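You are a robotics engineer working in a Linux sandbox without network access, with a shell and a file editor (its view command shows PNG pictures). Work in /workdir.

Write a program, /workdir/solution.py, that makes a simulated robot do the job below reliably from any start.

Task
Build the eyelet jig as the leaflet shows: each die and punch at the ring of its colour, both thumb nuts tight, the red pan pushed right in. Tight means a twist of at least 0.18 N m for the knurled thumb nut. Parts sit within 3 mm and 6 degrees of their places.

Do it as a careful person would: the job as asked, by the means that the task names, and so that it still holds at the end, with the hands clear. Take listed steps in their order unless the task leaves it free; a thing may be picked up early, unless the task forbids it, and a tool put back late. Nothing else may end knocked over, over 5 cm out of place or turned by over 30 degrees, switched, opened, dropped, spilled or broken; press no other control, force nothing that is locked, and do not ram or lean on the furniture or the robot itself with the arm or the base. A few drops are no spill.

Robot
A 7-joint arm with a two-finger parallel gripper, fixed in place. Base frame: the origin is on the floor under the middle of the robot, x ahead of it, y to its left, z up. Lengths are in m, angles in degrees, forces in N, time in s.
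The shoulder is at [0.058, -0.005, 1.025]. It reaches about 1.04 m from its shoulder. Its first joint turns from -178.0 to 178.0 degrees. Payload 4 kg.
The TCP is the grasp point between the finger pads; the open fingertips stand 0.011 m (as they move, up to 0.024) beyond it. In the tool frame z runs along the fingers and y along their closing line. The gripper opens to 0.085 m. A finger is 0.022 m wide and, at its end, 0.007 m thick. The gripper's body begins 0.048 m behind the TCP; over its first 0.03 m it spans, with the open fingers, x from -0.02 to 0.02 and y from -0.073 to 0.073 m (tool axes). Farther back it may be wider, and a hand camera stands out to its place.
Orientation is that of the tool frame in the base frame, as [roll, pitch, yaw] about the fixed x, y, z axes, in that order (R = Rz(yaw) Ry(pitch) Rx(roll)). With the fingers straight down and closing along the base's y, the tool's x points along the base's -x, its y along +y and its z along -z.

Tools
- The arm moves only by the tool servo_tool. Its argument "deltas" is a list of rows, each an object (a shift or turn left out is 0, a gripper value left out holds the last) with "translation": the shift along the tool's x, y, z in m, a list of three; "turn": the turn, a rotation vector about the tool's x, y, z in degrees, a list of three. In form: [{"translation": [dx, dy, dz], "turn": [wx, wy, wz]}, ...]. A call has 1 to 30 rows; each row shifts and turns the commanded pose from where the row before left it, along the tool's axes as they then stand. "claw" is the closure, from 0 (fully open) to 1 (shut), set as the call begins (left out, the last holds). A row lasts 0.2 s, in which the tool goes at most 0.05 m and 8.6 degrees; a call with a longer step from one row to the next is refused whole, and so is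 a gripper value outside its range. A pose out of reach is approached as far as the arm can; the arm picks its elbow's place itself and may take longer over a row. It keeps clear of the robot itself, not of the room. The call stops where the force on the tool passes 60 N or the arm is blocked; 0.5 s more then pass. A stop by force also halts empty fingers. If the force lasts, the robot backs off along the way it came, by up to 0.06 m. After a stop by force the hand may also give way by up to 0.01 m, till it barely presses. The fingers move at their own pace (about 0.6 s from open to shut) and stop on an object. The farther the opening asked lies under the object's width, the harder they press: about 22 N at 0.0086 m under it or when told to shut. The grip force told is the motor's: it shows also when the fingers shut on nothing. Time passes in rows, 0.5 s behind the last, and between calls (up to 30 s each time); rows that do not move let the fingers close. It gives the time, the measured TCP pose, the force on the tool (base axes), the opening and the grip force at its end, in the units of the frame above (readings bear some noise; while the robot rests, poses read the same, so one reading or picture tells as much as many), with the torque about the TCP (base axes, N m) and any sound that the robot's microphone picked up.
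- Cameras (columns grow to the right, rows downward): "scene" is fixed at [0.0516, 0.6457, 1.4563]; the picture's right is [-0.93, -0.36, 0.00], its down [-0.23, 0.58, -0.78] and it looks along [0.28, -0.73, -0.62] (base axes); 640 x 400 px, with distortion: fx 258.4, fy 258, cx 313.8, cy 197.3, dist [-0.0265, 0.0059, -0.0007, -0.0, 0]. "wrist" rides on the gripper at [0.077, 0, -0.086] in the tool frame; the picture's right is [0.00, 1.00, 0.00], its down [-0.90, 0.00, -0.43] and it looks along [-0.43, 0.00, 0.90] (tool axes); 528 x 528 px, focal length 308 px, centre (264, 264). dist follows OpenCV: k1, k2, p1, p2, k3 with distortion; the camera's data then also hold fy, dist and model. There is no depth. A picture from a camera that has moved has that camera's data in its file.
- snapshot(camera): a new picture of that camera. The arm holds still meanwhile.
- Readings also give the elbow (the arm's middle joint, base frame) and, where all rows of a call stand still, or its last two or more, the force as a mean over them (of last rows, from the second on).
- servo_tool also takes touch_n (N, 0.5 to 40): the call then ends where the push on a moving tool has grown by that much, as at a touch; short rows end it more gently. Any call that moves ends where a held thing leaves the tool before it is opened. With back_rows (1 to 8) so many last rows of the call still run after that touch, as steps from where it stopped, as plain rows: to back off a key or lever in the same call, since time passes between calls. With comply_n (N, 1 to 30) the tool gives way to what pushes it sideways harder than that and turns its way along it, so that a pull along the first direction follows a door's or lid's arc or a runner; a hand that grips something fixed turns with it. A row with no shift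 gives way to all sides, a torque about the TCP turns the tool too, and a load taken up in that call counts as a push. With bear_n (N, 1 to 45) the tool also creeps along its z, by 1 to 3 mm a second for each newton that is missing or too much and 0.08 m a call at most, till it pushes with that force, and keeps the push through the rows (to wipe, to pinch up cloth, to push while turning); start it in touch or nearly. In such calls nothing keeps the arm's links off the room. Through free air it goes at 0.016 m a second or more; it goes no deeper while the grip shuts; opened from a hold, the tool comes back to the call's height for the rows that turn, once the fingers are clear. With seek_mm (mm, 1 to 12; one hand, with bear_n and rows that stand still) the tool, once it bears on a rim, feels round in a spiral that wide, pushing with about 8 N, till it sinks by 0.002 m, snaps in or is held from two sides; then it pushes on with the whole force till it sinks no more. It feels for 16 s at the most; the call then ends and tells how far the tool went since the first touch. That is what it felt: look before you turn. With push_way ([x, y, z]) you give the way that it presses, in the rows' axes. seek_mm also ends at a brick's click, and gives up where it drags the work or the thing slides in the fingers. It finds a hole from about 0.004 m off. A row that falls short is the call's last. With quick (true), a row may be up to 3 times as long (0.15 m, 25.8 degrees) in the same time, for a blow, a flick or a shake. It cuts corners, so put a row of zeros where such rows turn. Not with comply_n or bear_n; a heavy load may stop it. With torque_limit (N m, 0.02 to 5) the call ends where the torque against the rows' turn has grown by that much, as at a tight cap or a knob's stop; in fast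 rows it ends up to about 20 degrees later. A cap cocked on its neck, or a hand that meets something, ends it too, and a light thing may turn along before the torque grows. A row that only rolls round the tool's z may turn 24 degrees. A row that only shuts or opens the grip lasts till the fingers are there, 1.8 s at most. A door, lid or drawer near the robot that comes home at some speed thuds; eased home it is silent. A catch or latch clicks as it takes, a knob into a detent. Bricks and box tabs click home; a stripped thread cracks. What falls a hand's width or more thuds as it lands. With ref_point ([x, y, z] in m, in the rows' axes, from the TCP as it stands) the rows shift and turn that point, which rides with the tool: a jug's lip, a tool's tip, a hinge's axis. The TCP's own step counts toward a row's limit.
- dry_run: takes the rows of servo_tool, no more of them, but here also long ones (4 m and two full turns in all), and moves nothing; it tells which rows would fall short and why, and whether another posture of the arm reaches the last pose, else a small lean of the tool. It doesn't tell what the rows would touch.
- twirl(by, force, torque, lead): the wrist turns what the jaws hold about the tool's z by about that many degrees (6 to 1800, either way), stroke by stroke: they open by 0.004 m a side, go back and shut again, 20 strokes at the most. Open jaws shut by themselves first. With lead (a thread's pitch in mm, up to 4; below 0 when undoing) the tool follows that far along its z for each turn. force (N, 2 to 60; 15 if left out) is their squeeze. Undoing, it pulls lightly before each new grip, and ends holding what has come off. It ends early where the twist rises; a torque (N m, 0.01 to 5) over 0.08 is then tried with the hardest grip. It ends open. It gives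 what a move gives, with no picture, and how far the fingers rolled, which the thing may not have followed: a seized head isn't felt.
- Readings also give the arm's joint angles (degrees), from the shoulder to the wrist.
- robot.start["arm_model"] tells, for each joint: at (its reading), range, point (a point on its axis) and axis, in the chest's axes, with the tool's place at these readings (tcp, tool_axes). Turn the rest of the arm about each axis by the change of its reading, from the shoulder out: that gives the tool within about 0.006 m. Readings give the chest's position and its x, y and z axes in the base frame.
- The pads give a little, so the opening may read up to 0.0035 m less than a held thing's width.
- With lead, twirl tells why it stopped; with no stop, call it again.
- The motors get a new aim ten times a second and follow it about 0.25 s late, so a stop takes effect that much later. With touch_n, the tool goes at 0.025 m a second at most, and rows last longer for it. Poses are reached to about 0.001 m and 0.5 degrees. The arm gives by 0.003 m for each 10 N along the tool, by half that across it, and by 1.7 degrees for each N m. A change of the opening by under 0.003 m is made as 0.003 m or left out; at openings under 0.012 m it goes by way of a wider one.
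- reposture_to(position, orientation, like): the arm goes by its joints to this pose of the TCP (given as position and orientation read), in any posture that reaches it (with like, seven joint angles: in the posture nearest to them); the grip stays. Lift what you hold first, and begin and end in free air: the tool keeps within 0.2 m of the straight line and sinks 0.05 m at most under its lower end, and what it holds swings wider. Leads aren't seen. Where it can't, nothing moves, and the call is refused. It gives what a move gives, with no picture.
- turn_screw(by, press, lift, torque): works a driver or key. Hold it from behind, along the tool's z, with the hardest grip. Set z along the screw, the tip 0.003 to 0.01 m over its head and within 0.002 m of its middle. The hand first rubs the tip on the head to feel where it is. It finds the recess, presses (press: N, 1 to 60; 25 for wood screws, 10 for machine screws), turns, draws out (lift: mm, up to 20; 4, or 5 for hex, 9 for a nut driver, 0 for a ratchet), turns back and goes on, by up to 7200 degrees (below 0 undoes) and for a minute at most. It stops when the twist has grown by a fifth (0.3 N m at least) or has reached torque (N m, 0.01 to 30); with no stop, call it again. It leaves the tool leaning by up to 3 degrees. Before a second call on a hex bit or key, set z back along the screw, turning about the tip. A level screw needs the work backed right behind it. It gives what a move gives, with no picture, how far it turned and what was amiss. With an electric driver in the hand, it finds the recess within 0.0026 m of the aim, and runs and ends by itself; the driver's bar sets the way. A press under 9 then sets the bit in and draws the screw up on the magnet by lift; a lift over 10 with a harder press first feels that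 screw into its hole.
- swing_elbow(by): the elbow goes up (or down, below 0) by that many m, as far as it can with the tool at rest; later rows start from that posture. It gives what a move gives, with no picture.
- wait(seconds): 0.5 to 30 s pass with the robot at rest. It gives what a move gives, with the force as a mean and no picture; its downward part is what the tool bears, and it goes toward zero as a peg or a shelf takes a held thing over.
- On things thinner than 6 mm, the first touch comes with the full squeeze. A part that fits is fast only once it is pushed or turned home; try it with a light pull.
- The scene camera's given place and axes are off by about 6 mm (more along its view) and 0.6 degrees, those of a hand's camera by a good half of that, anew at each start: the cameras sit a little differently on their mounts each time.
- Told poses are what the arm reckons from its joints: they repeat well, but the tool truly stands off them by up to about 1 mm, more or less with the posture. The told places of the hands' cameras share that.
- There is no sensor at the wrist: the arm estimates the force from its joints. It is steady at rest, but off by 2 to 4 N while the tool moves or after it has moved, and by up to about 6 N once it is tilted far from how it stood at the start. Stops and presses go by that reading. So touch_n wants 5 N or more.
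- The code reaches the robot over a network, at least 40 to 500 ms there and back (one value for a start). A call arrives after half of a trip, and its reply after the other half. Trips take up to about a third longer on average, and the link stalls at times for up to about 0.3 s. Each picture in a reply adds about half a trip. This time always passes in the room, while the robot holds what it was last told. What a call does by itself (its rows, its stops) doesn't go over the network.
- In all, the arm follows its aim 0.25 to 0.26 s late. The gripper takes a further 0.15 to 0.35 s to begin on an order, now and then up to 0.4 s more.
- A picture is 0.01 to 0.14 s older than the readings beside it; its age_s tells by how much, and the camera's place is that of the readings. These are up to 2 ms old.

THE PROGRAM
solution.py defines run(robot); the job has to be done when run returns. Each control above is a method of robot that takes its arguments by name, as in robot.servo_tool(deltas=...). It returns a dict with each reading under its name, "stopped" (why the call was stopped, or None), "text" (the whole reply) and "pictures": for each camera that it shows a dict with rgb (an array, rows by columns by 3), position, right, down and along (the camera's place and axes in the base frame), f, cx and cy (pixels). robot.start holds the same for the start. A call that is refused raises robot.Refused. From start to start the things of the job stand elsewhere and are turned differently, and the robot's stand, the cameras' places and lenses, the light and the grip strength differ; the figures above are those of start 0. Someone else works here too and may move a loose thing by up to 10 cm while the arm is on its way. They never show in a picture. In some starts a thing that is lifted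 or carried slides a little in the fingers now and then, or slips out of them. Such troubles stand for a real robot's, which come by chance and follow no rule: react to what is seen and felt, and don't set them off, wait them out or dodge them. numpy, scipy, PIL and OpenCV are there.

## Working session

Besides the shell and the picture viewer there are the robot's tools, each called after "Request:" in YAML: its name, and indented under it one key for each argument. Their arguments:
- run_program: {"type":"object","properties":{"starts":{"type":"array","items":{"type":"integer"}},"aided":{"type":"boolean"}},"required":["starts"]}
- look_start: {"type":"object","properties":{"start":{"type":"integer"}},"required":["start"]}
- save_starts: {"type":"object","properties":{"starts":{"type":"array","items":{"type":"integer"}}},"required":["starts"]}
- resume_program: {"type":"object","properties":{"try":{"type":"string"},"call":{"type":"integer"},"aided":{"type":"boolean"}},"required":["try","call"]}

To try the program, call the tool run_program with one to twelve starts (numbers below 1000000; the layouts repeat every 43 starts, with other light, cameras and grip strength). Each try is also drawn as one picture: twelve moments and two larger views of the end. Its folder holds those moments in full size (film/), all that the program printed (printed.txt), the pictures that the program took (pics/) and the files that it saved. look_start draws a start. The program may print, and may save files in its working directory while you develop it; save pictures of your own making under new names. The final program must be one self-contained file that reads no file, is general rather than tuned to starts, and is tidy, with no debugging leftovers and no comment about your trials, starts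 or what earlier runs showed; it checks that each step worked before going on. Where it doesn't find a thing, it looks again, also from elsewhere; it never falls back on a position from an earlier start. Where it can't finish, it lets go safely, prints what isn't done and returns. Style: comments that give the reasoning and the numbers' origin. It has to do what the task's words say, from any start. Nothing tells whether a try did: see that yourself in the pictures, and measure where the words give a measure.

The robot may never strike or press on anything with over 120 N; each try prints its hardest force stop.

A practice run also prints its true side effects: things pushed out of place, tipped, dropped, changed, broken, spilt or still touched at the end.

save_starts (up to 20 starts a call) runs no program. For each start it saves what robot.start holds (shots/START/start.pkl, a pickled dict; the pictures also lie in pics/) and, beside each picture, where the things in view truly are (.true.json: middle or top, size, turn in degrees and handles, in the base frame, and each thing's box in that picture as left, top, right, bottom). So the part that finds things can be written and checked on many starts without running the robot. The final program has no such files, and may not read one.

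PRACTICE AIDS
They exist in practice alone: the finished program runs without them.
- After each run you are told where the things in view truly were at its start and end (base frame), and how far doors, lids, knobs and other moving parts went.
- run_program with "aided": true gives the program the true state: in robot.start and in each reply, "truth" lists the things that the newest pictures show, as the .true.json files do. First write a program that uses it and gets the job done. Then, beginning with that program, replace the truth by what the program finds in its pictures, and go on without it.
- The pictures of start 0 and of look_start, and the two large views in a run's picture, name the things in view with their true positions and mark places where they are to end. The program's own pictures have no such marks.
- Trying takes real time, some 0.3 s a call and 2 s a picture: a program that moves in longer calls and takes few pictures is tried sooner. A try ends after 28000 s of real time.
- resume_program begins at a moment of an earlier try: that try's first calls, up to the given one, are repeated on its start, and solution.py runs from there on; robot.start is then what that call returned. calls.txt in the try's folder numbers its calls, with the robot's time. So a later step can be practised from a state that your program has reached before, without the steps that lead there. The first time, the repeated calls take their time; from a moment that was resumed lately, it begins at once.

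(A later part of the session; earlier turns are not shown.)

```bash
cd /workdir && cat src/c_view.py
```

```text
# ---------------------------------------------------------------------------
# Pictures, and fitting shapes to their edges
# ---------------------------------------------------------------------------

EDGE = 0.035  # slope of log brightness per pixel that counts as half an edge; grain is a third

# Colours are judged against the green bench in the same picture, which cancels exposure and cast.
# Each hue is (log red - log green, log blue - log green) less the bench's, measured on the parts.
GREEN, BLUE, RED, WOOD, BRASS, GREY, BROWN, DARK, SEEN = (1 << bit for bit in range(9))
HUES = {GREEN: (0.0, 0.0), BLUE: (0.0, 0.2), RED: (0.7, 0.07), WOOD: (0.33, -0.19),
        BRASS: (0.32, -0.6), GREY: (0.145, 0.115), BROWN: (0.3, 0.0)}


def sample(image, pixels):
    """Look-up at an (n, m, 2) array of pixels; flags are not blended."""
    blend = cv2.INTER_NEAREST if image.dtype == np.uint16 else cv2.INTER_LINEAR
    return cv2.remap(image, pixels.astype(np.float32), None, blend, borderMode=cv2.BORDER_CONSTANT)


class View:
    """A wrist picture. `mount` is the camera's error on its bracket, shared by all views:
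    a shift (m) and a turn (rad) in the camera's own axes."""

    def __init__(self, picture, tool_p, tool_R, width, mount):
        self.rgb = picture["rgb"]
        self.told_eye = np.array(picture["position"], float)
        self.told_axes = np.array([picture["right"], picture["down"], picture["along"]], float).T
        self.focal = np.array([picture["f"], picture.get("fy", picture["f"])])
        self.centre = np.array([picture["cx"], picture["cy"]]) - 0.5
        self.radial = picture.get("dist", (0.0, 0.0))[:2]
        self.tool_p, self.tool_R, self.mount = tool_p, tool_R, mount
        # The logarithm makes an edge as strong in shadow as in light; the offset tames grain.
        self.log = cv2.GaussianBlur(np.log(self.rgb.astype(np.float32) + 25), (0, 0), 0.8)
        self.clear = self._clear_of_fingers(width)
        self.grain, self.flags = self._edge_directions(), self._colours()

    @property
    def eye(self):
        return self.told_eye + self.told_axes @ self.mount[:3]

    @property
    def axes(self):
        return self.told_axes @ turned(self.mount[3:])

    def project(self, points):
        seen = (points - self.eye) @ self.axes
        flat = seen[..., :2] / np.maximum(seen[..., 2:], 0.01)
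        if any(self.radial):
            r2 = np.minimum((flat ** 2).sum(-1, keepdims=True), 2.0)
            flat = flat * (1 + self.radial[0] * r2 + self.radial[1] * r2 ** 2)
        return flat * self.focal + self.centre

    def _clear_of_fingers(self, width):
        clear = np.zeros(self.rgb.shape[:2], np.float32)
        clear[4:-4, 4:-4] = 1
        # Until the mount is known, the fingers may stand some millimetres off in the picture.
        margin = np.array([-1.0, 1.0]) * (1.0 if self.mount.any() else 5.0)
        for box in np.reshape(finger_boxes(width), (-1, 3, 2)):
            corners = lattice(*(box + margin)) * MM @ self.tool_R.T + self.tool_p
            cv2.fillConvexPoly(clear, cv2.convexHull(self.project(corners).astype(np.int32)), 0)
        return clear

    def _edge_directions(self):
        """At each pixel (cos 2a, sin 2a) of the edge's normal; zero where the picture is flat."""
        dx = cv2.Sobel(self.log, -1, 1, 0, scale=0.125)
        dy = cv2.Sobel(self.log, -1, 0, 1, scale=0.125)
        xx, yy, xy = (dx * dx).sum(2), (dy * dy).sum(2), (dx * dy).sum(2)
        return np.dstack([xx - yy, 2 * xy]) / (xx + yy + EDGE ** 2)[..., None]

    def _colours(self):
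        """At each pixel the flag of the nearest hue, and whether it is dark."""
        hue = self.log[..., ::2] - self.log[..., 1:2]
        bench = (hue.max(2) < 0) & (hue.sum(2) < -0.16) & (self.clear > 0)
        if bench.sum() < 500:
            return np.zeros(bench.shape, np.uint16)
        hue -= np.median(hue[bench], axis=0)
        light = self.log[..., 1] - np.median(self.log[bench, 1])
        misfit = [((hue - np.float32(centre)) ** 2).sum(2) for centre in HUES.values()]
        flags = np.array(list(HUES))[np.argmin(misfit, axis=0)]
        # Burnt-out and very dark pixels have lost the cast, so they only look blue.
        flags[(flags == BLUE) & ((light > 0.25) | (light < -1.0))] = GREY
        # Black parts are under half as bright as the bench.
        flags |= DARK * ((light < -0.55) & (flags & (GREEN | GREY | BROWN) > 0))
        return ((flags | SEEN) * self.clear).astype(np.uint16)

    def shows(self, point):
        return sample(self.clear, self.project(point)[None, None])[0, 0] > 0.99

    def cover(self, things, grow=0):
        """The pixels that the things fill, grown by some pixels."""
        covered = np.zeros(self.flags.shape, np.uint8)
        for thing in things:
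            for piece in thing.shape.pieces:
                pixels = np.clip(np.round(self.project(thing.world(piece))), -5000, 5000)
                cv2.fillConvexPoly(covered, cv2.convexHull(pixels.astype(np.int32)), 1)
        return cv2.dilate(covered, np.ones((2 * grow + 1,) * 2, np.uint8)) > 0

    def unhidden(self, points, thing, others):
        """Which of these points of the thing none of the others hides."""
        eye, shown = self.eye, np.ones(len(points), bool)
        ray = (thing.middle - eye) / norm(thing.middle - eye)
        for other in others:
            toward = other.middle - eye
            aside = norm(toward - ray * (toward @ ray))
            if other is not thing and aside < other.shape.radius + thing.shape.radius:
                shown &= ~other.shape.hides(other.local(points), other.local(eye), -0.25 * MM)
        return shown

    def outline(self, thing, others=()):
        """The thing's edge points in sight (its own frame) and their normals in the picture."""
        eye = self.eye
        points, tangents = thing.shape.edges(thing.local(eye))
        shown = ~thing.shape.hides(points, thing.local(eye), -0.25 * MM)
        points, tangents = points[shown], tangents[shown]
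        placed = thing.world(points)
        pixels = self.project(placed)
        along = self.project(thing.world(points + tangents * MM)) - pixels
        length = np.linalg.norm(along, axis=1)
        shown = (sample(self.clear, pixels[None])[0] > 0.99) & (length > 0.3 * length.max())
        shown &= self.unhidden(placed, thing, others)
        normals = along[shown, ::-1] * (1, -1) / length[shown, None]
        return points[shown], normals

    def find_edges(self, pixels, normals, reach):
        """The strongest edge within `reach` pixels along each normal: its offset and weight."""
        steps = spread(reach + 1, 0.5)
        profile = sample(self.log, pixels[:, None] + normals[:, None] * steps[:, None])
        slope = np.linalg.norm(profile[:, 2:] - profile[:, :-2], axis=2)
        inner, steps = slope[:, 1:-1], steps[2:-2]
        peaks = (inner >= slope[:, :-2]) & (inner >= slope[:, 2:])
        best = (peaks * inner * np.exp(-0.7 * (steps / reach) ** 2)).argmax(1)
        rows = np.arange(len(best))
        left, top, right = slope[rows, best], slope[rows, best + 1], slope[rows, best + 2]
        offset = steps[best] + 0.25 * (right - left) / np.maximum(2 * top - left - right, 1e-6)
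        weight = peaks[rows, best] * top ** 2 / (top ** 2 + (2 * EDGE) ** 2)
        return np.clip(offset, -reach - 1, reach + 1), weight


def agreement(thing, views, others=(), shifts=np.zeros((1, 3))):
    """How well the thing's edges lie on edges of the pictures (0 to 1), for each shift."""
    total, count = np.zeros(len(shifts)), 0
    for view in views:
        points, normals = view.outline(thing, others)
        if len(points) > 5:
            grain = sample(view.grain, view.project(thing.world(points) + shifts[:, None]))
            total += grain[..., 0] @ (normals[:, 0] ** 2 - normals[:, 1] ** 2)
            total += grain[..., 1] @ (2 * normals[:, 0] * normals[:, 1])
            count += len(points)
    return total / (count + 10)


def matches(thing, views, others, reach):
    """For each view: edge points of the thing, the pixels where they show, normals, weights."""
    found = []
    for view in views:
        points, normals = view.outline(thing, others)
        if len(points) > 5:
            pixels = view.project(thing.world(points))
            offset, weight = view.find_edges(pixels, normals, reach)
            found.append((view, points, pixels + normals * offset[:, None], normals, weight))
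    return found


def moved(thing, change):
    """The thing shifted by change[:3] and turned about its middle by change[3:]."""
    R = turned(change[3:6]) @ thing.R
    return thing.at(thing.middle + change[:3] - R @ thing.shape.middle, R)


def settle_on(thing, found, freedom, scale, mount_freedom=None):
    """Least squares of the matched edges. The columns of `freedom` are the ways in which the
    pose may change, each as long as that change is likely to be; so for the camera's mount."""
    mount = found[0][0].mount
    start, count = mount.copy(), freedom.shape[1]
    weight = np.concatenate([match[4] for match in found])

    def misses(x):
        if mount_freedom is not None:
            mount[:] = start + mount_freedom @ x[count:]
        trial = moved(thing, freedom @ x[:count])
        return np.concatenate([((view.project(trial.world(points)) - pixels) * normals).sum(1)
                               for view, points, pixels, normals, _ in found])

    x = np.zeros(count + (0 if mount_freedom is None else mount_freedom.shape[1]))
    miss = misses(x)
    slope = np.array([(misses(x + 0.01 * unit) - miss) / 0.01 for unit in np.eye(len(x))]).T
    for width in (3 * scale, 2 * scale, scale, scale):
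        # Cauchy weights drop edges that belong to something else.
        w = weight / (1 + (miss / width) ** 2)
        x -= np.linalg.solve(slope.T @ (slope * w[:, None]) + np.eye(len(x)),
                             slope.T @ (w * miss) + x)
        miss = misses(x)
    return moved(thing, freedom @ x[:count])


def freedom_of(x=5.0, y=5.0, z=0.0, tip=0.0, yaw=5.0):
    """Likely errors of a pose, in mm and degrees, as the columns that settle_on takes."""
    sizes = np.r_[np.array([x, y, z]) * MM, np.radians([tip, tip, yaw])]
    return np.diag(sizes)[:, sizes > 0]


def refine(thing, views, others=(), freedom=freedom_of(), reaches=(3.0, 2.0, 1.5)):
    """The pose near the given one at which the thing's edges fit the pictures best."""
    others = [other for other in others if other is not thing]
    for reach in reaches:
        found = matches(thing, views, others, reach)
        if found:
            thing = settle_on(thing, found, freedom, reach / 3)
    return thing
```

```bash
cd /workdir && cat src/d_find.py
```

```text
# ---------------------------------------------------------------------------
# Finding the parts
# ---------------------------------------------------------------------------

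# The flags that a part's pixels carry. Steel is grey where it faces the ceiling and dark where
# it mirrors the bench.
PAINT = {"blue": BLUE, "red": RED, "wood": WOOD, "brass": BRASS, "black": DARK, "steel": GREY | DARK}

# How each kind can come to rest: its tilt, and the bearings worth trying. A die on its side stands
# on its head's rim, or leans on its shank's end too, at 68 degrees; a punch leans so at 85.
ROUND, HALF, FULL = [0], range(0, 180, 5), range(0, 360, 10)
RESTS = {"base": [(0, FULL)], "block": [(0, HALF[:18])], "pan": [(0, FULL)],
         "bridge": [(0, HALF), (90, HALF)], "punch": [(0, ROUND), (85, FULL)],
         "die": [(0, ROUND), (180, ROUND), (68, FULL[::2]), (90, FULL[::2])],
         "spacer": [(0, ROUND), (90, HALF[::3])],
         "nut": [(0, ROUND), (180, ROUND), (90, FULL[::2])]}
# Heights (mm) at which a part can stand on another: the block has deep and shallow holes.
FLOORS = {"block": (13, 24), "base": (BASE_TOP,)}


def at_rest(kind, colour, tilt):
    """The part tilted about its x, with its middle over the origin and its lowest point at z = 0."""
    thing = Thing(kind, np.zeros(3), rot(0, tilt), colour)
    return thing.at(-np.r_[thing.middle[:2], thing.skin[:, 2].min()])


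@functools.cache
def stencil(kind, tilt, yaw, cell):
    """A filter that takes the mean over a resting part's plan, less the mean over a rim round it."""
    model = at_rest(kind, None, tilt)
    steps = spread(model.shape.radius + 4 * cell, cell)
    below = model.local(lattice(steps, steps, [-0.01]) @ rot(2, yaw))
    plan = model.shape.hides(below, model.local(100 * UP), 0).reshape(len(steps), -1)
    rim = ndimage.distance_transform_edt(~plan)
    rim = (rim > 1) & (rim <= 4)
    return np.float32(plan / plan.sum() - rim / rim.sum())


class Chart:
    """The pictures laid over each other on level planes above a square of the bench."""

    def __init__(self, views, centre, reach, without=(), cell=2 * MM, yaw=0.0):
        """The pixels that the things `without` fill are left out."""
        self.views, self.cell, self.centre, self.R = views, cell, centre, rot(2, yaw)
        self.steps = spread(reach, cell)
        self.cells = lattice(self.steps, self.steps, [0]) @ self.R.T + centre
        self.cells = self.cells.reshape(len(self.steps), -1, 3)
        self.flags = [view.flags * ~view.cover(without, 2) for view in views]
        self.layers = {}

    def layer(self, height):
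        """Each picture's flags on the plane at about this height."""
        height = round(height / (4 * MM)) * 4 * MM
        if height not in self.layers:
            self.layers[height] = np.array([sample(flags, view.project(self.cells + UP * height))
                                            for view, flags in zip(self.views, self.flags)])
        return self.layers[height]

    def index(self, points):
        return (((points - self.centre) @ self.R - self.steps[0]) / self.cell)[..., :2]

    def read(self, values, points):
        """What a map over these cells holds under each point."""
        index = np.moveaxis(self.index(points), -1, 0)
        return ndimage.map_coordinates(values, index, order=1, mode="nearest")

    def share(self, paint, height=0.0):
        """For each cell, the share of the pictures that show this paint there. It is near one
        only inside a thing of that paint: what lies higher or lower is smeared."""
        flags = self.layer(height)
        return ((flags & paint > 0).sum(0) / ((flags > 0).sum(0) + 0.5)).astype(np.float32)

    def candidates(self, kind, colour, tilt, yaws, count):
        """The likeliest (score, pose) of a resting part: its paint in its plan and not round it."""
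        model = at_rest(kind, colour, tilt)
        widest = max(model.shape.pieces, key=lambda piece: np.ptp(piece[:, :2], axis=0).prod())
        share = self.share(PAINT[colour], model.world(widest)[:, 2].mean())
        scores = [cv2.filter2D(share, -1, stencil(kind, tilt, yaw, self.cell),
                               borderType=cv2.BORDER_REPLICATE) for yaw in yaws]
        best, which = np.max(scores, axis=0), np.argmax(scores, axis=0)
        found = []
        for _ in range(count):
            cell = np.unravel_index(best.argmax(), best.shape)
            if best[cell] < 0.2:
                break
            turn = rot(2, yaws[which[cell]])
            found.append((best[cell], model.at(self.cells[cell] + turn @ model.p, turn @ model.R)))
            best[np.linalg.norm(self.cells - self.cells[cell], axis=2) < 12 * MM] = 0
        return found


def showing(thing, views, count=8):
    """The nearest views that have the thing in the picture."""
    views = [view for view in views if view.shows(thing.middle)]
    return sorted(views, key=lambda view: norm(view.eye - thing.middle))[:count]


def fit(thing, views, others=(), reach=4 * MM, turns=(0,), freedom=freedom_of()):
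    """Searches round a pose for the thing's edges. Returns how well they agree, and the pose."""
    others = [other for other in others if other is not thing]
    shifts = lattice(spread(reach, MM), spread(reach, MM), [0])
    trials = [moved(thing, np.r_[0, 0, 0, 0, 0, math.radians(turn)]) for turn in turns]
    scores = np.array([agreement(trial, views, others, shifts) for trial in trials])
    turn, shift = np.unravel_index(scores.argmax(), scores.shape)
    thing = refine(trials[turn].at(trials[turn].p + shifts[shift]), views, others, freedom)
    return agreement(thing, views, others)[0], thing


def paint_share(thing, views, others, paint):
    """The share of the thing's visible points that carry these flags."""
    inner = np.vstack([0.7 * piece + 0.3 * piece.mean(0) for piece in thing.shape.pieces])
    inner, flags = thing.world(inner), [np.zeros(0, np.uint16)]
    for view in views:
        shown = view.unhidden(inner, thing, others)
        flags.append(sample(view.flags, view.project(inner)[None])[0, shown])
    flags = np.concatenate(flags)
    return np.count_nonzero(flags & paint) / (np.count_nonzero(flags) + 1)


def overlap(a, b):
    """How deep the middle of either thing, or the skin of the first, lies in the other."""
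    if norm(a.middle - b.middle) > a.shape.radius + b.shape.radius:
        return 0.0
    return -min(b.distance(np.vstack([a.skin, a.middle])).min(), a.distance(b.middle[None])[0])


def fits_among(part, others, bench_z):
    """Whether the part can be there. The block's shape is solid, so its holes are allowed for."""
    sunk = {"die": 13 * MM, "punch": 21 * MM}.get(part.kind, 0) if part.tilt < 10 else 0
    return part.skin[:, 2].min() > bench_z - 3 * MM and all(
        overlap(part, other) < 3 * MM + sunk * (other.kind == "block") for other in others)


def propose(chart, wanted, known, count):
    """(agreement, part) for each pose on the chart's floor at which a wanted part may be."""
    proposals = []
    for kind, colour in sorted(set(wanted)):
        for tilt, yaws in RESTS[kind]:
            upright, large = yaws is ROUND, kind in LARGE
            for _, part in chart.candidates(kind, colour, tilt, yaws,
                                            count if upright else 2 + count // 5):
                views = showing(part, chart.views)
                score, part = fit(
                    part, views, known, (7 if large else 4) * MM, ROUND if upright else spread(6, 2),
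                    freedom_of(z=0 if large else 3, tip=8 if 0 < tilt < 180 else 0))
                if score > 0.45 and paint_share(part, views, known, PAINT[colour]) > 0.4:
                    # One picture alone is easily fooled by something else that is round.
                    proposals.append((score * (0.7 if len(views) < 3 else 1), part))
    return proposals


def find_parts(views, centre, reach, wanted, known):
    """The wanted (kind, colour)s within reach of a point of the bench, as far as they show.

    Large parts come first, since they hide or carry small ones. True poses agree to 0.6 and more,
    a part taken for its like or the wrong way up to a fifth less, so the best claim wins.
    """
    wanted, found = list(wanted), []
    chart = Chart(views, centre, reach, [thing for thing in known if thing.kind == "leaflet"])
    for large in (True, False):
        kinds = [(kind, colour) for kind, colour in wanted if (kind in LARGE) == large]
        proposals = propose(chart, kinds, known + found, 20)
        for stand in known + found:
            for floor in FLOORS.get(stand.kind, ()) if showing(stand, views) else ():
                top = Chart(showing(stand, views), stand.p + UP * floor * MM, stand.shape.radius)
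                proposals += propose(top, kinds, known + found, 4)
        for _, part in sorted(proposals, key=lambda proposal: -proposal[0]):
            if (part.kind, part.colour) in wanted and fits_among(part, known + found, centre[2]):
                wanted.remove((part.kind, part.colour))
                found.append(part)
    return found


def spot_base(view):
    """The base in one picture, or None. Its known size tells how far below it the bench is."""
    seeds = []
    for depth in np.arange(0.25, 0.65, 0.02):
        centre = view.eye - view.axes[:, 2] * depth / view.axes[2, 2]
        seeds += Chart([view], centre, depth, cell=5 * MM).candidates("base", "blue", 0, FULL, 1)
    seeds = [seed for _, seed in sorted(seeds, key=lambda seed: -seed[0])[:5]]
    fits = [fit(seed, [view], (), 8 * MM, spread(6, 2), freedom_of(10, 10, 10)) for seed in seeds]
    score, base = max(fits, key=lambda found: found[0], default=(0, None))
    return base if score > 0.55 else None


def slab(kind, p, R, box):
    return Thing(kind, p, R, shape=Shape(boxes=[np.array(box) / MM], mesh=1e4))


def paper_feet(chart, way):
    """The cells at which most pictures step up to light grey, going toward the bearing `way`."""
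    steps, seen = 0, 0.5
    for view, flags in zip(chart.views, chart.flags):
        front, rear = (view.project(chart.cells + level(way) * side * 4 * MM) for side in (-1, 1))
        both = (sample(flags, front) > 0) & (sample(flags, rear) > 0)
        rise = (sample(view.log, rear) - sample(view.log, front))[..., 1]
        steps, seen = steps + (both & (rise > 0.15) & (sample(flags, rear) & GREY > 0)), seen + both
    return steps / seen > 0.55


def find_leaflets(views, base, azimuth):
    """The wall and the leaflets that lean before it, and the bearing toward them.

    They stand in a row behind the base. The longest straight foot gives the row's direction.
    """
    chart = Chart(views, base.p, 0.3, [base], cell=3 * MM)
    feet = chart.cells[paper_feet(chart, azimuth)] - base.p
    ways, bins = azimuth + spread(60, 0.25), np.arange(0.02, 0.3, MM)
    votes = np.array([np.histogram(feet @ level(way), bins)[0] for way in ways], float)
    votes = ndimage.gaussian_filter(votes, 3)
    way, at = np.unravel_index(votes.argmax(), votes.shape)
    back = ways[way]
    if votes[way, at] < 10:
        return [], azimuth
    chart = Chart(views, base.p + level(back) * bins[at], 0.6, [base], 3 * MM, back)
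    band = (chart.steps > -0.045) & (chart.steps < 0.06)
    feet = ndimage.binary_opening(paper_feet(chart, back)[band], np.ones((1, 10)))
    # Parts in front of a foot break it, but by less than the gap between two leaflets.
    runs = ndimage.binary_closing(feet.any(0), np.ones(11))
    runs = ndimage.label(ndimage.binary_opening(runs, np.ones(30)))[0]
    # A leaflet is 0.42 by 0.32 m and leans back by 30 degrees, its top close to the wall.
    found = [slab("wall", chart.centre, chart.R, (0.175, 0.3, -1, 1, 0, 1))]
    for (run,) in ndimage.find_objects(runs):
        foot = np.median(chart.steps[band][feet[:, run].argmax(0)][feet[:, run].any(0)])
        right, left = chart.steps[run][[0, -1]] + (-4 * MM, 4 * MM)
        unseen = max(0.42 - (left - right), 0)
        right, left = right - unseen * (right < 0), left + unseen * (left > 0)
        found.append(slab("leaflet", chart.centre + level(back) * foot, chart.R @ rot(1, 30),
                          (0, 0.06, right, left, 0, 0.33)))
    return found, back


class Ground:
    """What else is on the bench, as distance maps: `room` from strange things, which are taken to
    be 30 mm high, and `inland` from all that isn't green bench."""

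    HEIGHT = 30 * MM

    def __init__(self, views, centre, back, known):
        self.chart = chart = Chart(views, centre, 0.5, known, yaw=back)
        unseen = chart.share(SEEN) == 0
        under = np.zeros(unseen.shape, bool)
        for thing in known:
            if thing.kind in SHAPES:
                near = np.linalg.norm(chart.cells - thing.middle, axis=2) < thing.shape.radius + 0.03
                under[near] |= thing.distance(chart.cells[near] + UP * 5 * MM) < 0.02
        green = (chart.share(GREEN) > 0.3) | (unseen & under)
        # The next bench is plain grey, and the floor in front of the bench is no obstacle.
        flat = green | ndimage.binary_opening(chart.share(GREY) > 0.6, np.ones((20, 20)))
        flat[:np.argmax(green.sum(1) > 50) + 3] = True
        # Specks and the crack between the benches are under 12 mm wide.
        strange = ndimage.binary_opening(~flat, np.ones((6, 6)))
        self.room = self._distance(strange)
        self.inland = self._distance(ndimage.binary_opening(~green, np.ones((4, 4))))

    def _distance(self, mask):
        edt = ndimage.distance_transform_edt
        return (edt(~mask) - edt(mask)) * self.chart.cell

    def distance(self, points):
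        above = points[:, 2] - self.chart.centre[2] - self.HEIGHT
        return np.maximum(self.chart.read(self.room, points), above)
```

```bash
cd /workdir && cat src/e_arm.py src/f_plan.py
```

```text
# ---------------------------------------------------------------------------
# The arm
# ---------------------------------------------------------------------------

class Setback(Exception):
    """A step went otherwise than planned; the bench has to be looked at afresh."""


class Arm:
    """Moves in the base frame. `aim_p`, `aim_R` is the commanded pose, `p`, `R` the measured."""

    def __init__(self, robot):
        self.robot = robot
        start, model = robot.start, robot.start["arm_model"]
        points = np.array(model["point"] + [model["tcp"]]) @ np.array(start["chest axes"])
        self.shoulder = points[1] + start["chest position"]
        self.upper, self.fore = norm(points[3] - points[1]), norm(points[5] - points[3])
        self.hand = norm(points[7] - points[5])
        self.limits = np.array(model["range"], float)
        self.mount = np.zeros(6)
        self.read(start)
        self.aim_p, self.aim_R = self.p, self.R

    def read(self, reply):
        self.reply = reply
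        self.p = np.array(reply["position"], float)
        self.R = Rotation.from_euler("xyz", reply["orientation"], degrees=True).as_matrix()
        self.width = reply["grip_width"]
        return reply

    def azimuth(self, p):
        return bearing(p - self.shoulder)

    def joints(self, p, R):
        """Joint angles with the elbow straight up, or None; the small link offsets are left out."""
        wrist = p - R[:, 2] * self.hand - self.shoulder
        span, a, b = norm(wrist), self.upper, self.fore
        if not abs(a - b) < span < a + b:
            return None
        q1 = bearing(wrist)
        q2 = math.degrees(math.acos(wrist[2] / span)
                          - math.acos((a * a + span * span - b * b) / (2 * a * span)))
        q4 = 180 - math.degrees(math.acos((a * a + b * b - span * span) / (2 * a * b)))
        m = (rot(2, q1) @ rot(1, q2 + q4)).T @ R @ rot(2, 180)
        q5, q7 = -bearing(m[:, 2]), -math.degrees(math.atan2(m[2, 1], -m[2, 0]))
        return np.array([q1, q2, 0.0, q4, q5, math.degrees(math.acos(min(m[2, 2], 1.0))), q7])

    def strain(self, p, R):
        """0 for an easy pose, growing toward the joints' ends; inf where it can't be used.

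        A straight elbow (joint 4) and a straight wrist (joint 6) are singular, and joint 7 needs
        room for the elbow's wandering.
        """
        q = self.joints(p, R)
        if q is None:
            return np.inf
        room = np.array([q[3] - 13, self.limits[3, 1] - 4 - q[3], 130 - abs(q[4]), q[5] - 10,
                         self.limits[5, 1] - 5 - q[5], self.limits[6, 1] - 12 - abs(q[6])])
        return np.inf if room.min() < 0 else float((np.maximum(1 - room / 20, 0) ** 2).sum())

    def follow(self, poses, **options):
        """Servos through the poses, a row each. Returns why it stopped, or None."""
        for first in range(0, len(poses), 30):
            rows, p, R = [], self.aim_p, self.aim_R
            for next_p, next_R in poses[first:first + 30]:
                rows.append({"translation": (R.T @ (next_p - p)).tolist(),
                             "turn": np.degrees(turn_of(R.T @ next_R)).tolist()})
                p, R = next_p, next_R
            reply = self.read(self.robot.servo_tool(deltas=rows, **options))
            stop = reply["stopped"] or ("out of reach" if "out of reach" in reply["text"] else None)
            if stop or "comply_n" in options or "bear_n" in options:
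                self.aim_p, self.aim_R = self.p, self.R
            else:
                self.aim_p, self.aim_R = p, R
            if stop:
                return stop
        return None

    def line(self, p, R=None, step=0.03, **options):
        """A straight move of at most `step` a row. Returns why it stopped, or None."""
        R = self.aim_R if R is None else R
        shift, turn = p - self.aim_p, turn_of(R @ self.aim_R.T)
        count = max(1, math.ceil(norm(shift) / step), math.ceil(math.degrees(norm(turn)) / 6))
        return self.follow([(self.aim_p + shift * i / count, turned(turn * i / count) @ self.aim_R)
                            for i in range(1, count + 1)], **options)

    def trim(self):
        """Takes out what the joints' friction leaves between the aim and the measured pose."""
        for _ in range(3):
            shift, turn = self.aim_p - self.p, turn_of(self.R.T @ self.aim_R)
            if norm(shift[:2]) < 0.4 * MM and abs(shift[2]) < 0.7 * MM and norm(turn) < 0.006:
                return
            if norm(shift) > 6 * MM or norm(turn) > 0.06:
                raise Setback("the arm does not reach its aim")
            self.read(self.robot.servo_tool(deltas=[{
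                "translation": (self.R.T @ shift * 0.8).tolist(),
                "turn": (np.degrees(turn) * 0.8).tolist()}]))

    def sweep(self, start, end, fineness=1):
        """Poses from one to the other, turning the way round that joint 7 allows; or None."""
        def split(frame):
            axis = np.cross(-UP, frame[:, 2])
            lean = axis / max(norm(axis), 1e-9) * math.acos(np.clip(-frame[2, 2], -1, 1))
            return lean, bearing((turned(-lean) @ frame)[:, 0])

        (p0, R0), (p, R) = start, end
        (lean0, heading0), (lean1, heading1) = split(R0), split(R)
        short = wrap(heading1 - heading0)
        for swing in (short, short - math.copysign(360, short)):
            turn = abs(swing) + math.degrees(norm(lean1 - lean0))
            # Easing in and out peaks at pi/2 times the mean step: 44 mm and 8 degrees a row.
            count = max(2, math.ceil(norm(p - p0) / 0.028), math.ceil(turn / 5)) * fineness
            shares = (1 - np.cos(np.arange(count + 1) * np.pi / count)) / 2
            poses = [(p0 + (p - p0) * s, turned(lean0 + (lean1 - lean0) * s)
                      @ tool_frame(heading0 + swing * s)) for s in shares]
            angles = [self.joints(*pose) for pose in poses]
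            if all(q is not None for q in angles):
                angles = np.array(angles)
                inside = (angles > self.limits[:, 0]) & (angles < self.limits[:, 1])
                if inside.all() and np.abs(np.diff(angles, axis=0)).max() < 40:
                    return poses[1:]
        return None

    def repose(self, p, R):
        """Goes by the joints to the pose, with the elbow up."""
        self.read(self.robot.reposture_to(
            position=p.tolist(), like=self.joints(p, R).tolist(),
            orientation=Rotation.from_matrix(R).as_euler("xyz", degrees=True).tolist()))
        self.aim_p, self.aim_R = p, R

    def grip(self, width):
        claw = float(np.clip(1 - width / OPEN, 0, 1))
        self.read(self.robot.servo_tool(deltas=[{}], claw=claw))
        return self.width

    def look(self):
        picture = self.robot.snapshot(camera="wrist")["pictures"]["wrist"]
        return View(picture, self.p, self.R, self.width, self.mount)

    def gaze(self, target, swing, distance, lean=0.0, shift=(0.0, 0.0)):
        """A pose `distance` from the target that has it in view. The camera is `swing` degrees
        round from the far side; the hand leans toward the robot at least by `lean`."""
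        azimuth = self.azimuth(target)
        for lean in np.arange(lean, 56, 5):
            R = rot(2, azimuth) @ rot(1, -lean) @ tool_frame(swing)
            p = target + R @ (shift[0], shift[1], -distance)
            if self.strain(p, R) < 0.6:
                return p, R
        return None


# ---------------------------------------------------------------------------
# Planning
# ---------------------------------------------------------------------------

# Where a part is held: the axis along which the fingers close, the width there, and the ends of
# the line on which the pads may bear (mm).
GRIPS = {
    "die": [(0, 21.6, (0, 0, 11), (0, 0, 20.7))],
    "punch": [(0, 19.6, (0, 0, 52.5), (0, 0, 62.5))],
    "spacer": [(0, 18.4, (0, 0, 8), (0, 0, 29.8))],
    "nut": [(0, 25.4, (0, 0, 5), (0, 0, 14))],
    "bridge": [(1, 28, (0, 0, 0), (0, 0, 16)), (2, 16, (0, -14, 8), (0, 14, 8))],
    "pan": [(0, 11.4, (0, -49, 0), (0, -49, 14))],
    "base": [(1, 75, (x, 0, 22), (x, 0, BASE_TOP)) for x in (0, -30, 30)],
}
# Beyond these tilts the camera or the wrist would be on the bench; only a punch is held higher.
TILTS = (0, 10, 20, 30, 40, 50, 60, -10, -20, -30, -38)
PLAY = 10 * MM  # how much wider than a part the fingers come and go
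HOVER = 55 * MM  # how far back the hand stops for a last look
CLEAR = 1.5 * MM  # the least gap to anything; poses are known to about 1 mm
AMPLE = 12 * MM  # the gap that is kept on the way, and that makes a grasp free of cost


class Room:
    """The things and the fixtures that the hand and its load have to keep clear of."""

    def __init__(self, things, fixtures, bench_z):
        self.fixtures, self.bench_z = fixtures, bench_z
        self.skins = [thing.skin for thing in things]
        self.middles = np.array([thing.middle for thing in things]).reshape(-1, 3)
        self.reach = np.array([thing.shape.radius for thing in things]) + AMPLE

    def gaps(self, body):
        """The body's distance from the bench, and from each obstacle that may be near."""
        skin = body.skin
        gaps = [skin[:, 2].min() - self.bench_z]
        # Fixtures are known less well than parts.
        gaps += [fixture.distance(skin).min() - 2 * MM for fixture in self.fixtures]
        near = np.flatnonzero(body.distance(self.middles) < self.reach)
        return np.array(gaps + [body.distance(self.skins[i]).min() for i in near])

    def crowding(self, bodies):
        """0 if all the bodies have ample room, more the tighter it is, inf if one clashes."""
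        worst = 0.0
        for body in bodies:
            gaps = self.gaps(body)
            if gaps.min() < CLEAR:
                return np.inf
            worst = max(worst, 4 * ((1 - gaps[1:] / AMPLE).clip(0) ** 2).sum())
        return worst


class Grasp:
    """A tool pose (p, R) on a part; `held` is the part in the tool's frame."""

    def __init__(self, part, p, R, width, cost):
        self.p, self.R, self.width, self.cost = p, R, width, cost
        self.held = part.at((part.p - p) @ R, R.T @ part.R)

    def pose_for(self, goal):
        """The tool pose that brings the held part to the goal."""
        R = goal.R @ self.held.R.T
        return goal.p - R @ self.held.p, R


def carried(held, p, R):
    return held.at(p + R @ held.p, R @ held.R)


def grasps(part, arm, bench_z, tilts=TILTS):
    """All reachable ways to take the part with a level closing line, cheapest first."""
    spins = [part]
    if part.kind not in LARGE:
        # A round part is given the spin that puts its x on the closing line.
        axis = part.R[:, 2]
        ways = range(0, 180, 15) if abs(axis[2]) > 0.99 else [bearing(axis) + 90]
        sides = [np.cross(axis, level(way)) / norm(np.cross(axis, level(way))) for way in ways]
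        spins = [part.at(part.p, np.c_[np.cross(side, axis), side, axis]) for side in sides]
    found = []
    for spun, (axis, width, *ends) in itertools.product(spins, GRIPS[part.kind]):
        if abs(spun.R[2, axis]) > 0.35:
            continue
        line, tip = spun.world(np.linspace(*ends, 21) * MM), fingertip(width * MM)
        for side, tilt in itertools.product((-90, 90), tilts):
            R = tool_frame(bearing(spun.R[:, axis]) + side, tilt)
            strain = arm.strain(line[10] - R[:, 2] * tip, R)
            if strain == np.inf:
                continue
            # The line's middle lies `inset` behind the fingertips and `aside` of the pads' middle.
            for inset, aside in itertools.product((14, 10, 7, 5, 3, 1.5), (0, -4, 4, -7, 7)):
                p = line[10] - R @ (aside * MM, 0, tip - inset * MM)
                x, _, z = ((line - p) @ R).T
                bearing_on = (np.abs(x) < PAD_HALF - CLEAR) & (z < tip - CLEAR)
                contact = bearing_on.mean() * norm(line[0] - line[-1]) / MM
                lowest = p[2] + R[2, 2] * tip - abs(R[2, 0]) * PAD_HALF
                if contact >= 4 and lowest > bench_z + CLEAR:
                    cost = (abs(tilt) / 8 + 2 * strain + max(9 - contact, 0) + abs(aside) / 3
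                            + max(5 - inset, 0) / 2 + abs(ends[0][0]) / 15)
                    found.append(Grasp(spun, p, R, width * MM, cost))
    return sorted(found, key=lambda grasp: grasp.cost)


class Goal:
    """A pose for a part, and the part's shifts from it on its way there."""

    def __init__(self, part, way, cost=0.0):
        self.part, self.way, self.cost = part, way, cost


def from_above(height):
    return [UP * height * share for share in (0, 0.3, 0.6, 1)]


def placing_cost(grasp, goal, arm, room):
    """What it costs to lower the part to the goal, open the fingers and draw them out."""
    p, R = grasp.pose_for(goal.part)
    strain = max(arm.strain(p + shift, R) for shift in (goal.way[0], goal.way[-1]))
    if strain == np.inf:
        return np.inf
    opened = (hand(p + UP * rise, R, grasp.width + PLAY) for rise in (0, 0.015, 0.04))
    shut = (hand(p + shift, R, grasp.width) for shift in goal.way)
    return 2 * strain + room.crowding(itertools.chain(shut, opened))


def taking_cost(grasp, arm, room, lift):
    """What it costs to come along the tool's axis with open fingers, shut them and lift."""
    p, R = grasp.p, grasp.R
    if np.inf in (arm.strain(p + UP * lift, R), arm.strain(p - R[:, 2] * HOVER, R)):
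        return np.inf
    opened = (hand(p - R[:, 2] * HOVER * share, R, grasp.width + PLAY) for share in (0, 0.2, 0.5, 1))
    shut = (hand(p + UP * lift * share, R, grasp.width) for share in (0.5, 1))
    return room.crowding(itertools.chain(opened, shut))


def plan_transfer(part, goals, arm, room, lift):
    """The cheapest (grasp, goal) that takes the part to one of the goals, or None."""
    best, plan, known = np.inf, None, {}
    for grasp in grasps(part, arm, room.bench_z):
        if grasp.cost >= best:
            break
        # Grasps of a round part from different sides come to the same at the goal.
        held = tuple(np.round(np.r_[grasp.held.p / MM, grasp.held.R.ravel() * 20]))
        if known.get(held) == []:
            continue
        taking = grasp.cost + taking_cost(grasp, arm, room, lift)
        if taking >= best:
            continue
        if held not in known:
            known[held] = []
            for goal in goals:
                # A few good places are choice enough.
                if len(known[held]) < 24 or goal.cost == goals[0].cost:
                    cost = goal.cost + placing_cost(grasp, goal, arm, room)
                    known[held] += [(cost, goal)] if cost < np.inf else []
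        roll = arm.joints(grasp.p, grasp.R)[6]
        for cost, goal in known[held]:
            swing = abs(arm.joints(*grasp.pose_for(goal.part))[6] - roll)
            if taking + cost + swing / 150 < best:
                best, plan = taking + cost + swing / 150, (grasp, goal)
    return plan


def plan_route(arm, room, end, width, held=None):
    """Poses from the arm's aim to the end pose: up, across as low as there is room, and down."""
    def gap(pose):
        bodies = [hand(*pose, width)] + ([carried(held, *pose)] if held else [])
        return min(room.gaps(body).min() for body in bodies)

    def raised(pose, z, back):
        """Straight up or back along the tool, and nearer the robot if that is out of reach."""
        p, R = pose
        way = -R[:, 2] / max(-R[2, 2], 0.5) if back else UP
        p = p + way * max(z - p[2], 0)
        for _ in range(30):
            if arm.strain(p, R) < np.inf:
                break
            p = p - level(arm.azimuth(p)) * 5 * MM
        return p, R

    def leg(first, last, need):
        """The poses of one leg if it is clear; sweeps are tested twice as finely as they run."""
        if norm(last[0] - first[0]) < 0.1 * MM and np.allclose(first[1], last[1], atol=1e-3):
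            return []
        poses, tests = arm.sweep(first, last), arm.sweep(first, last, 2)
        return poses if poses and tests and all(gap(pose) > need for pose in tests) else None

    start = (arm.aim_p, arm.aim_R)
    near_start, near_end = gap(start) - MM, gap(end) - MM
    for ample in (AMPLE, 3 * MM):
        for height, back in itertools.product((0, 0.07, 0.1, 0.13, 0.16, 0.2, 0.25, 0.32), (0, 1)):
            over_start, over_end = (raised(pose, room.bench_z + height, back) for pose in (start, end))
            poses = []
            for first, last, need in ((over_start, over_end, ample),
                                      (start, over_start, min(ample, near_start)),
                                      (over_end, end, min(ample, near_end))):
                poses.append(leg(first, last, need))
                if poses[-1] is None:
                    break
            else:
                return poses[1] + poses[0] + poses[2]
    return None


def plan_of(shape):
    """Points that stand for the shape's plan, 8 mm apart."""
    return np.unique(np.round(shape / (8 * MM)) * (8 * MM, 8 * MM, 0), axis=0)


def rim_of(x0, x1, y0, y1, *_):
    """Points round a box's plan (mm)."""
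    corners = np.array([(x0, y0, 0), (x1, y0, 0), (x1, y1, 0), (x0, y1, 0)]) * MM
    return np.vstack([np.linspace(a, b, 2 + int(norm(b - a) / (8 * MM)))
                      for a, b in zip(corners, np.roll(corners, 1, axis=0))])


def distance_map(chart, points):
    """For each of the chart's cells, how far it is from the nearest of the points, seen from above."""
    index = np.round(chart.index(points)).astype(int).clip(0, len(chart.steps) - 1)
    empty = np.ones(chart.cells.shape[:2], bool)
    empty[index[:, 0], index[:, 1]] = False
    return ndimage.distance_transform_edt(empty) * chart.cell


def resting_goals(part, tilts, ground, taken, arm):
    """Goals on free bench within easy reach, the roomiest and nearest first."""
    chart = ground.chart
    free = np.minimum(ground.inland, distance_map(chart, taken))
    spots = chart.cells[::6, ::6][free[::6, ::6] > 0.02]
    radius = np.linalg.norm((spots - arm.shoulder)[:, :2], axis=1)
    costs = (np.linalg.norm(spots - part.p, axis=1) / 0.15 + (radius - 0.62).clip(0) / 0.02
             + (0.42 - radius).clip(0) / 0.02)
    models = [at_rest(part.kind, part.colour, tilt) for tilt in tilts]
    models = [model.at(rot(2, yaw) @ model.p, rot(2, yaw) @ model.R)
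              for model in models for yaw in range(0, 360, 15)]
    room = np.array([chart.read(free, spots[:, None] + plan_of(model.skin)).min(1)
                     for model in models]).T
    costs = np.where(room > 8 * MM, costs[:, None] + (0.05 - room).clip(0) / 0.01, np.inf)
    goals = []
    while len(goals) < 200 and costs.size and costs.min() < np.inf:
        spot = costs.min(1).argmin()
        goals += [Goal(model.at(model.p + spots[spot]), from_above(0.025), cost)
                  for model, cost in zip(models, costs[spot]) if cost < np.inf]
        costs[np.linalg.norm(spots - spots[spot], axis=1) < 0.03] = np.inf
    return sorted(goals, key=lambda goal: goal.cost)


# The base's plan, and the lane in which the pan and the fingers start before its slot.
FOOTPRINT = np.vstack([rim_of(*BASE_BODY), rim_of(*APRON)])
LANE = lattice(spread(30, 10), np.arange(-134, -60, 8), [0]) * MM
PAN_RUN = 67 * MM  # from the pan's home till its tray is 5 mm clear of the slot


def pan_goal(base):
    """The slot is 2.5 mm higher than the pan, so the pan runs in 1.2 mm above its floor."""
    pan = Thing("pan", base.world(np.array(PAN_HOME) * MM + UP * 1.2 * MM), base.R, "red")
    out = -base.R[:, 1] * PAN_RUN
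    return Goal(pan, [0 * out, out / 2, out, out + UP * 0.025])


def sliding(base, site):
    """The base's poses on its way to the site, at most 8 mm and 3 degrees apart."""
    turn = wrap(site.yaw - base.yaw)
    count = max(1, math.ceil(norm(site.p - base.p) / (8 * MM)), math.ceil(abs(turn) / 3))
    return [base.at(base.p + (site.p - base.p) * i / count, rot(2, base.yaw + turn * i / count))
            for i in range(count + 1)]


def plan_slide(base, site, arm, room):
    """The grasp with which the base can be slid to the site, or None."""
    stops = sliding(base, site)
    stops = stops[::4] + stops[-1:]
    for grasp in grasps(base, arm, room.bench_z, [0]):
        poses = [grasp.pose_for(stop) for stop in stops]
        hovers = [(p + UP * HOVER, R) for p, R in (poses[0], poses[-1])]
        if all(arm.strain(*pose) < np.inf for pose in poses + hovers):
            rolls = [arm.joints(*pose)[6] for pose in poses]
            hands = [hand(*pose, OPEN) for pose in poses + hovers]
            if np.abs(np.diff(rolls)).max() < 90 and room.crowding(hands) < np.inf:
                return grasp
    return None


def plan_site(base, with_pan, fixed, loose, ground, arm, room):
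    """Where to build: the base's pose, and the points of the bench that have to be free for it.

    The studs must be in reach of the upright hand, and the pan needs its lane. The base stays
    if it can, else it goes the shortest way that disturbs the fewest loose parts. `room` holds
    the fixed things only.
    """
    chart = ground.chart
    solid = np.minimum(ground.room, distance_map(chart, np.vstack([[1e3 * UP + 1e3]] + [
        thing.skin for thing in fixed])))
    needs = np.vstack([FOOTPRINT, LANE]) if with_pan else FOOTPRINT
    clutter = [distance_map(chart, part.skin) for part in loose]
    shifts = lattice(spread(0.14, 0.01), spread(0.1, 0.02), [0]) @ chart.R.T
    options = []
    for turn in spread(180, 10)[1:]:
        R = rot(2, base.yaw + turn)
        points = (base.p + shifts)[:, None] + needs @ R.T
        studs = (base.p + shifts - arm.shoulder)[:, None] + np.outer((-1, 1), R[:, 0]) * STUD_X * MM
        radius = np.linalg.norm(studs[..., :2], axis=2).max(1)
        gap = np.minimum(chart.read(solid, points).min(1),
                         chart.read(ground.inland, points[:, :len(FOOTPRINT)]).min(1))
        stays = (turn == 0) & ~shifts.any(1)
        # The arm is straight at 0.72 m. A new site has more to spare, as sliding is not exact.
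        good = np.where(stays, (gap > 0) & (radius < 0.695), (gap > 8 * MM) & (radius < 0.685))
        cost = (np.linalg.norm(shifts, axis=1) / 0.03 + abs(turn) / 30 + 20
                + (radius - 0.65).clip(0) / 0.015 + (0.025 - gap).clip(0) / 0.008) * ~stays
        options += [(cost[i], base.at(base.p + shifts[i], R)) for i in np.flatnonzero(good)]
    best, plan = np.inf, None
    start_gap = min(chart.read(solid, base.world(FOOTPRINT)).min() - MM, 4 * MM)
    for cost, site in sorted(options, key=lambda option: option[0]):
        if cost >= best:
            break
        swept = np.vstack([stop.world(FOOTPRINT) for stop in sliding(base, site)])
        if chart.read(solid, swept).min() < start_gap:
            continue
        swept = np.vstack([swept] * bool(cost) + [site.world(LANE)] * with_pan + [site.p])
        total = cost + 1.5 * sum(chart.read(near, swept).min() < 5 * MM for near in clutter)
        if total >= best or (cost and not plan_slide(base, site, arm, room)):
            continue
        if with_pan:
            goal, there = pan_goal(site), Room(fixed + [site], room.fixtures, room.bench_z)
            total += min((grasp.cost + placing_cost(grasp, goal, arm, there) for grasp in grasps(
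                goal.part, arm, room.bench_z + APRON_TOP * MM, [0])[:4]), default=np.inf) / 2
        if total < best:
            best, plan = total, (site, swept)
    return plan
```

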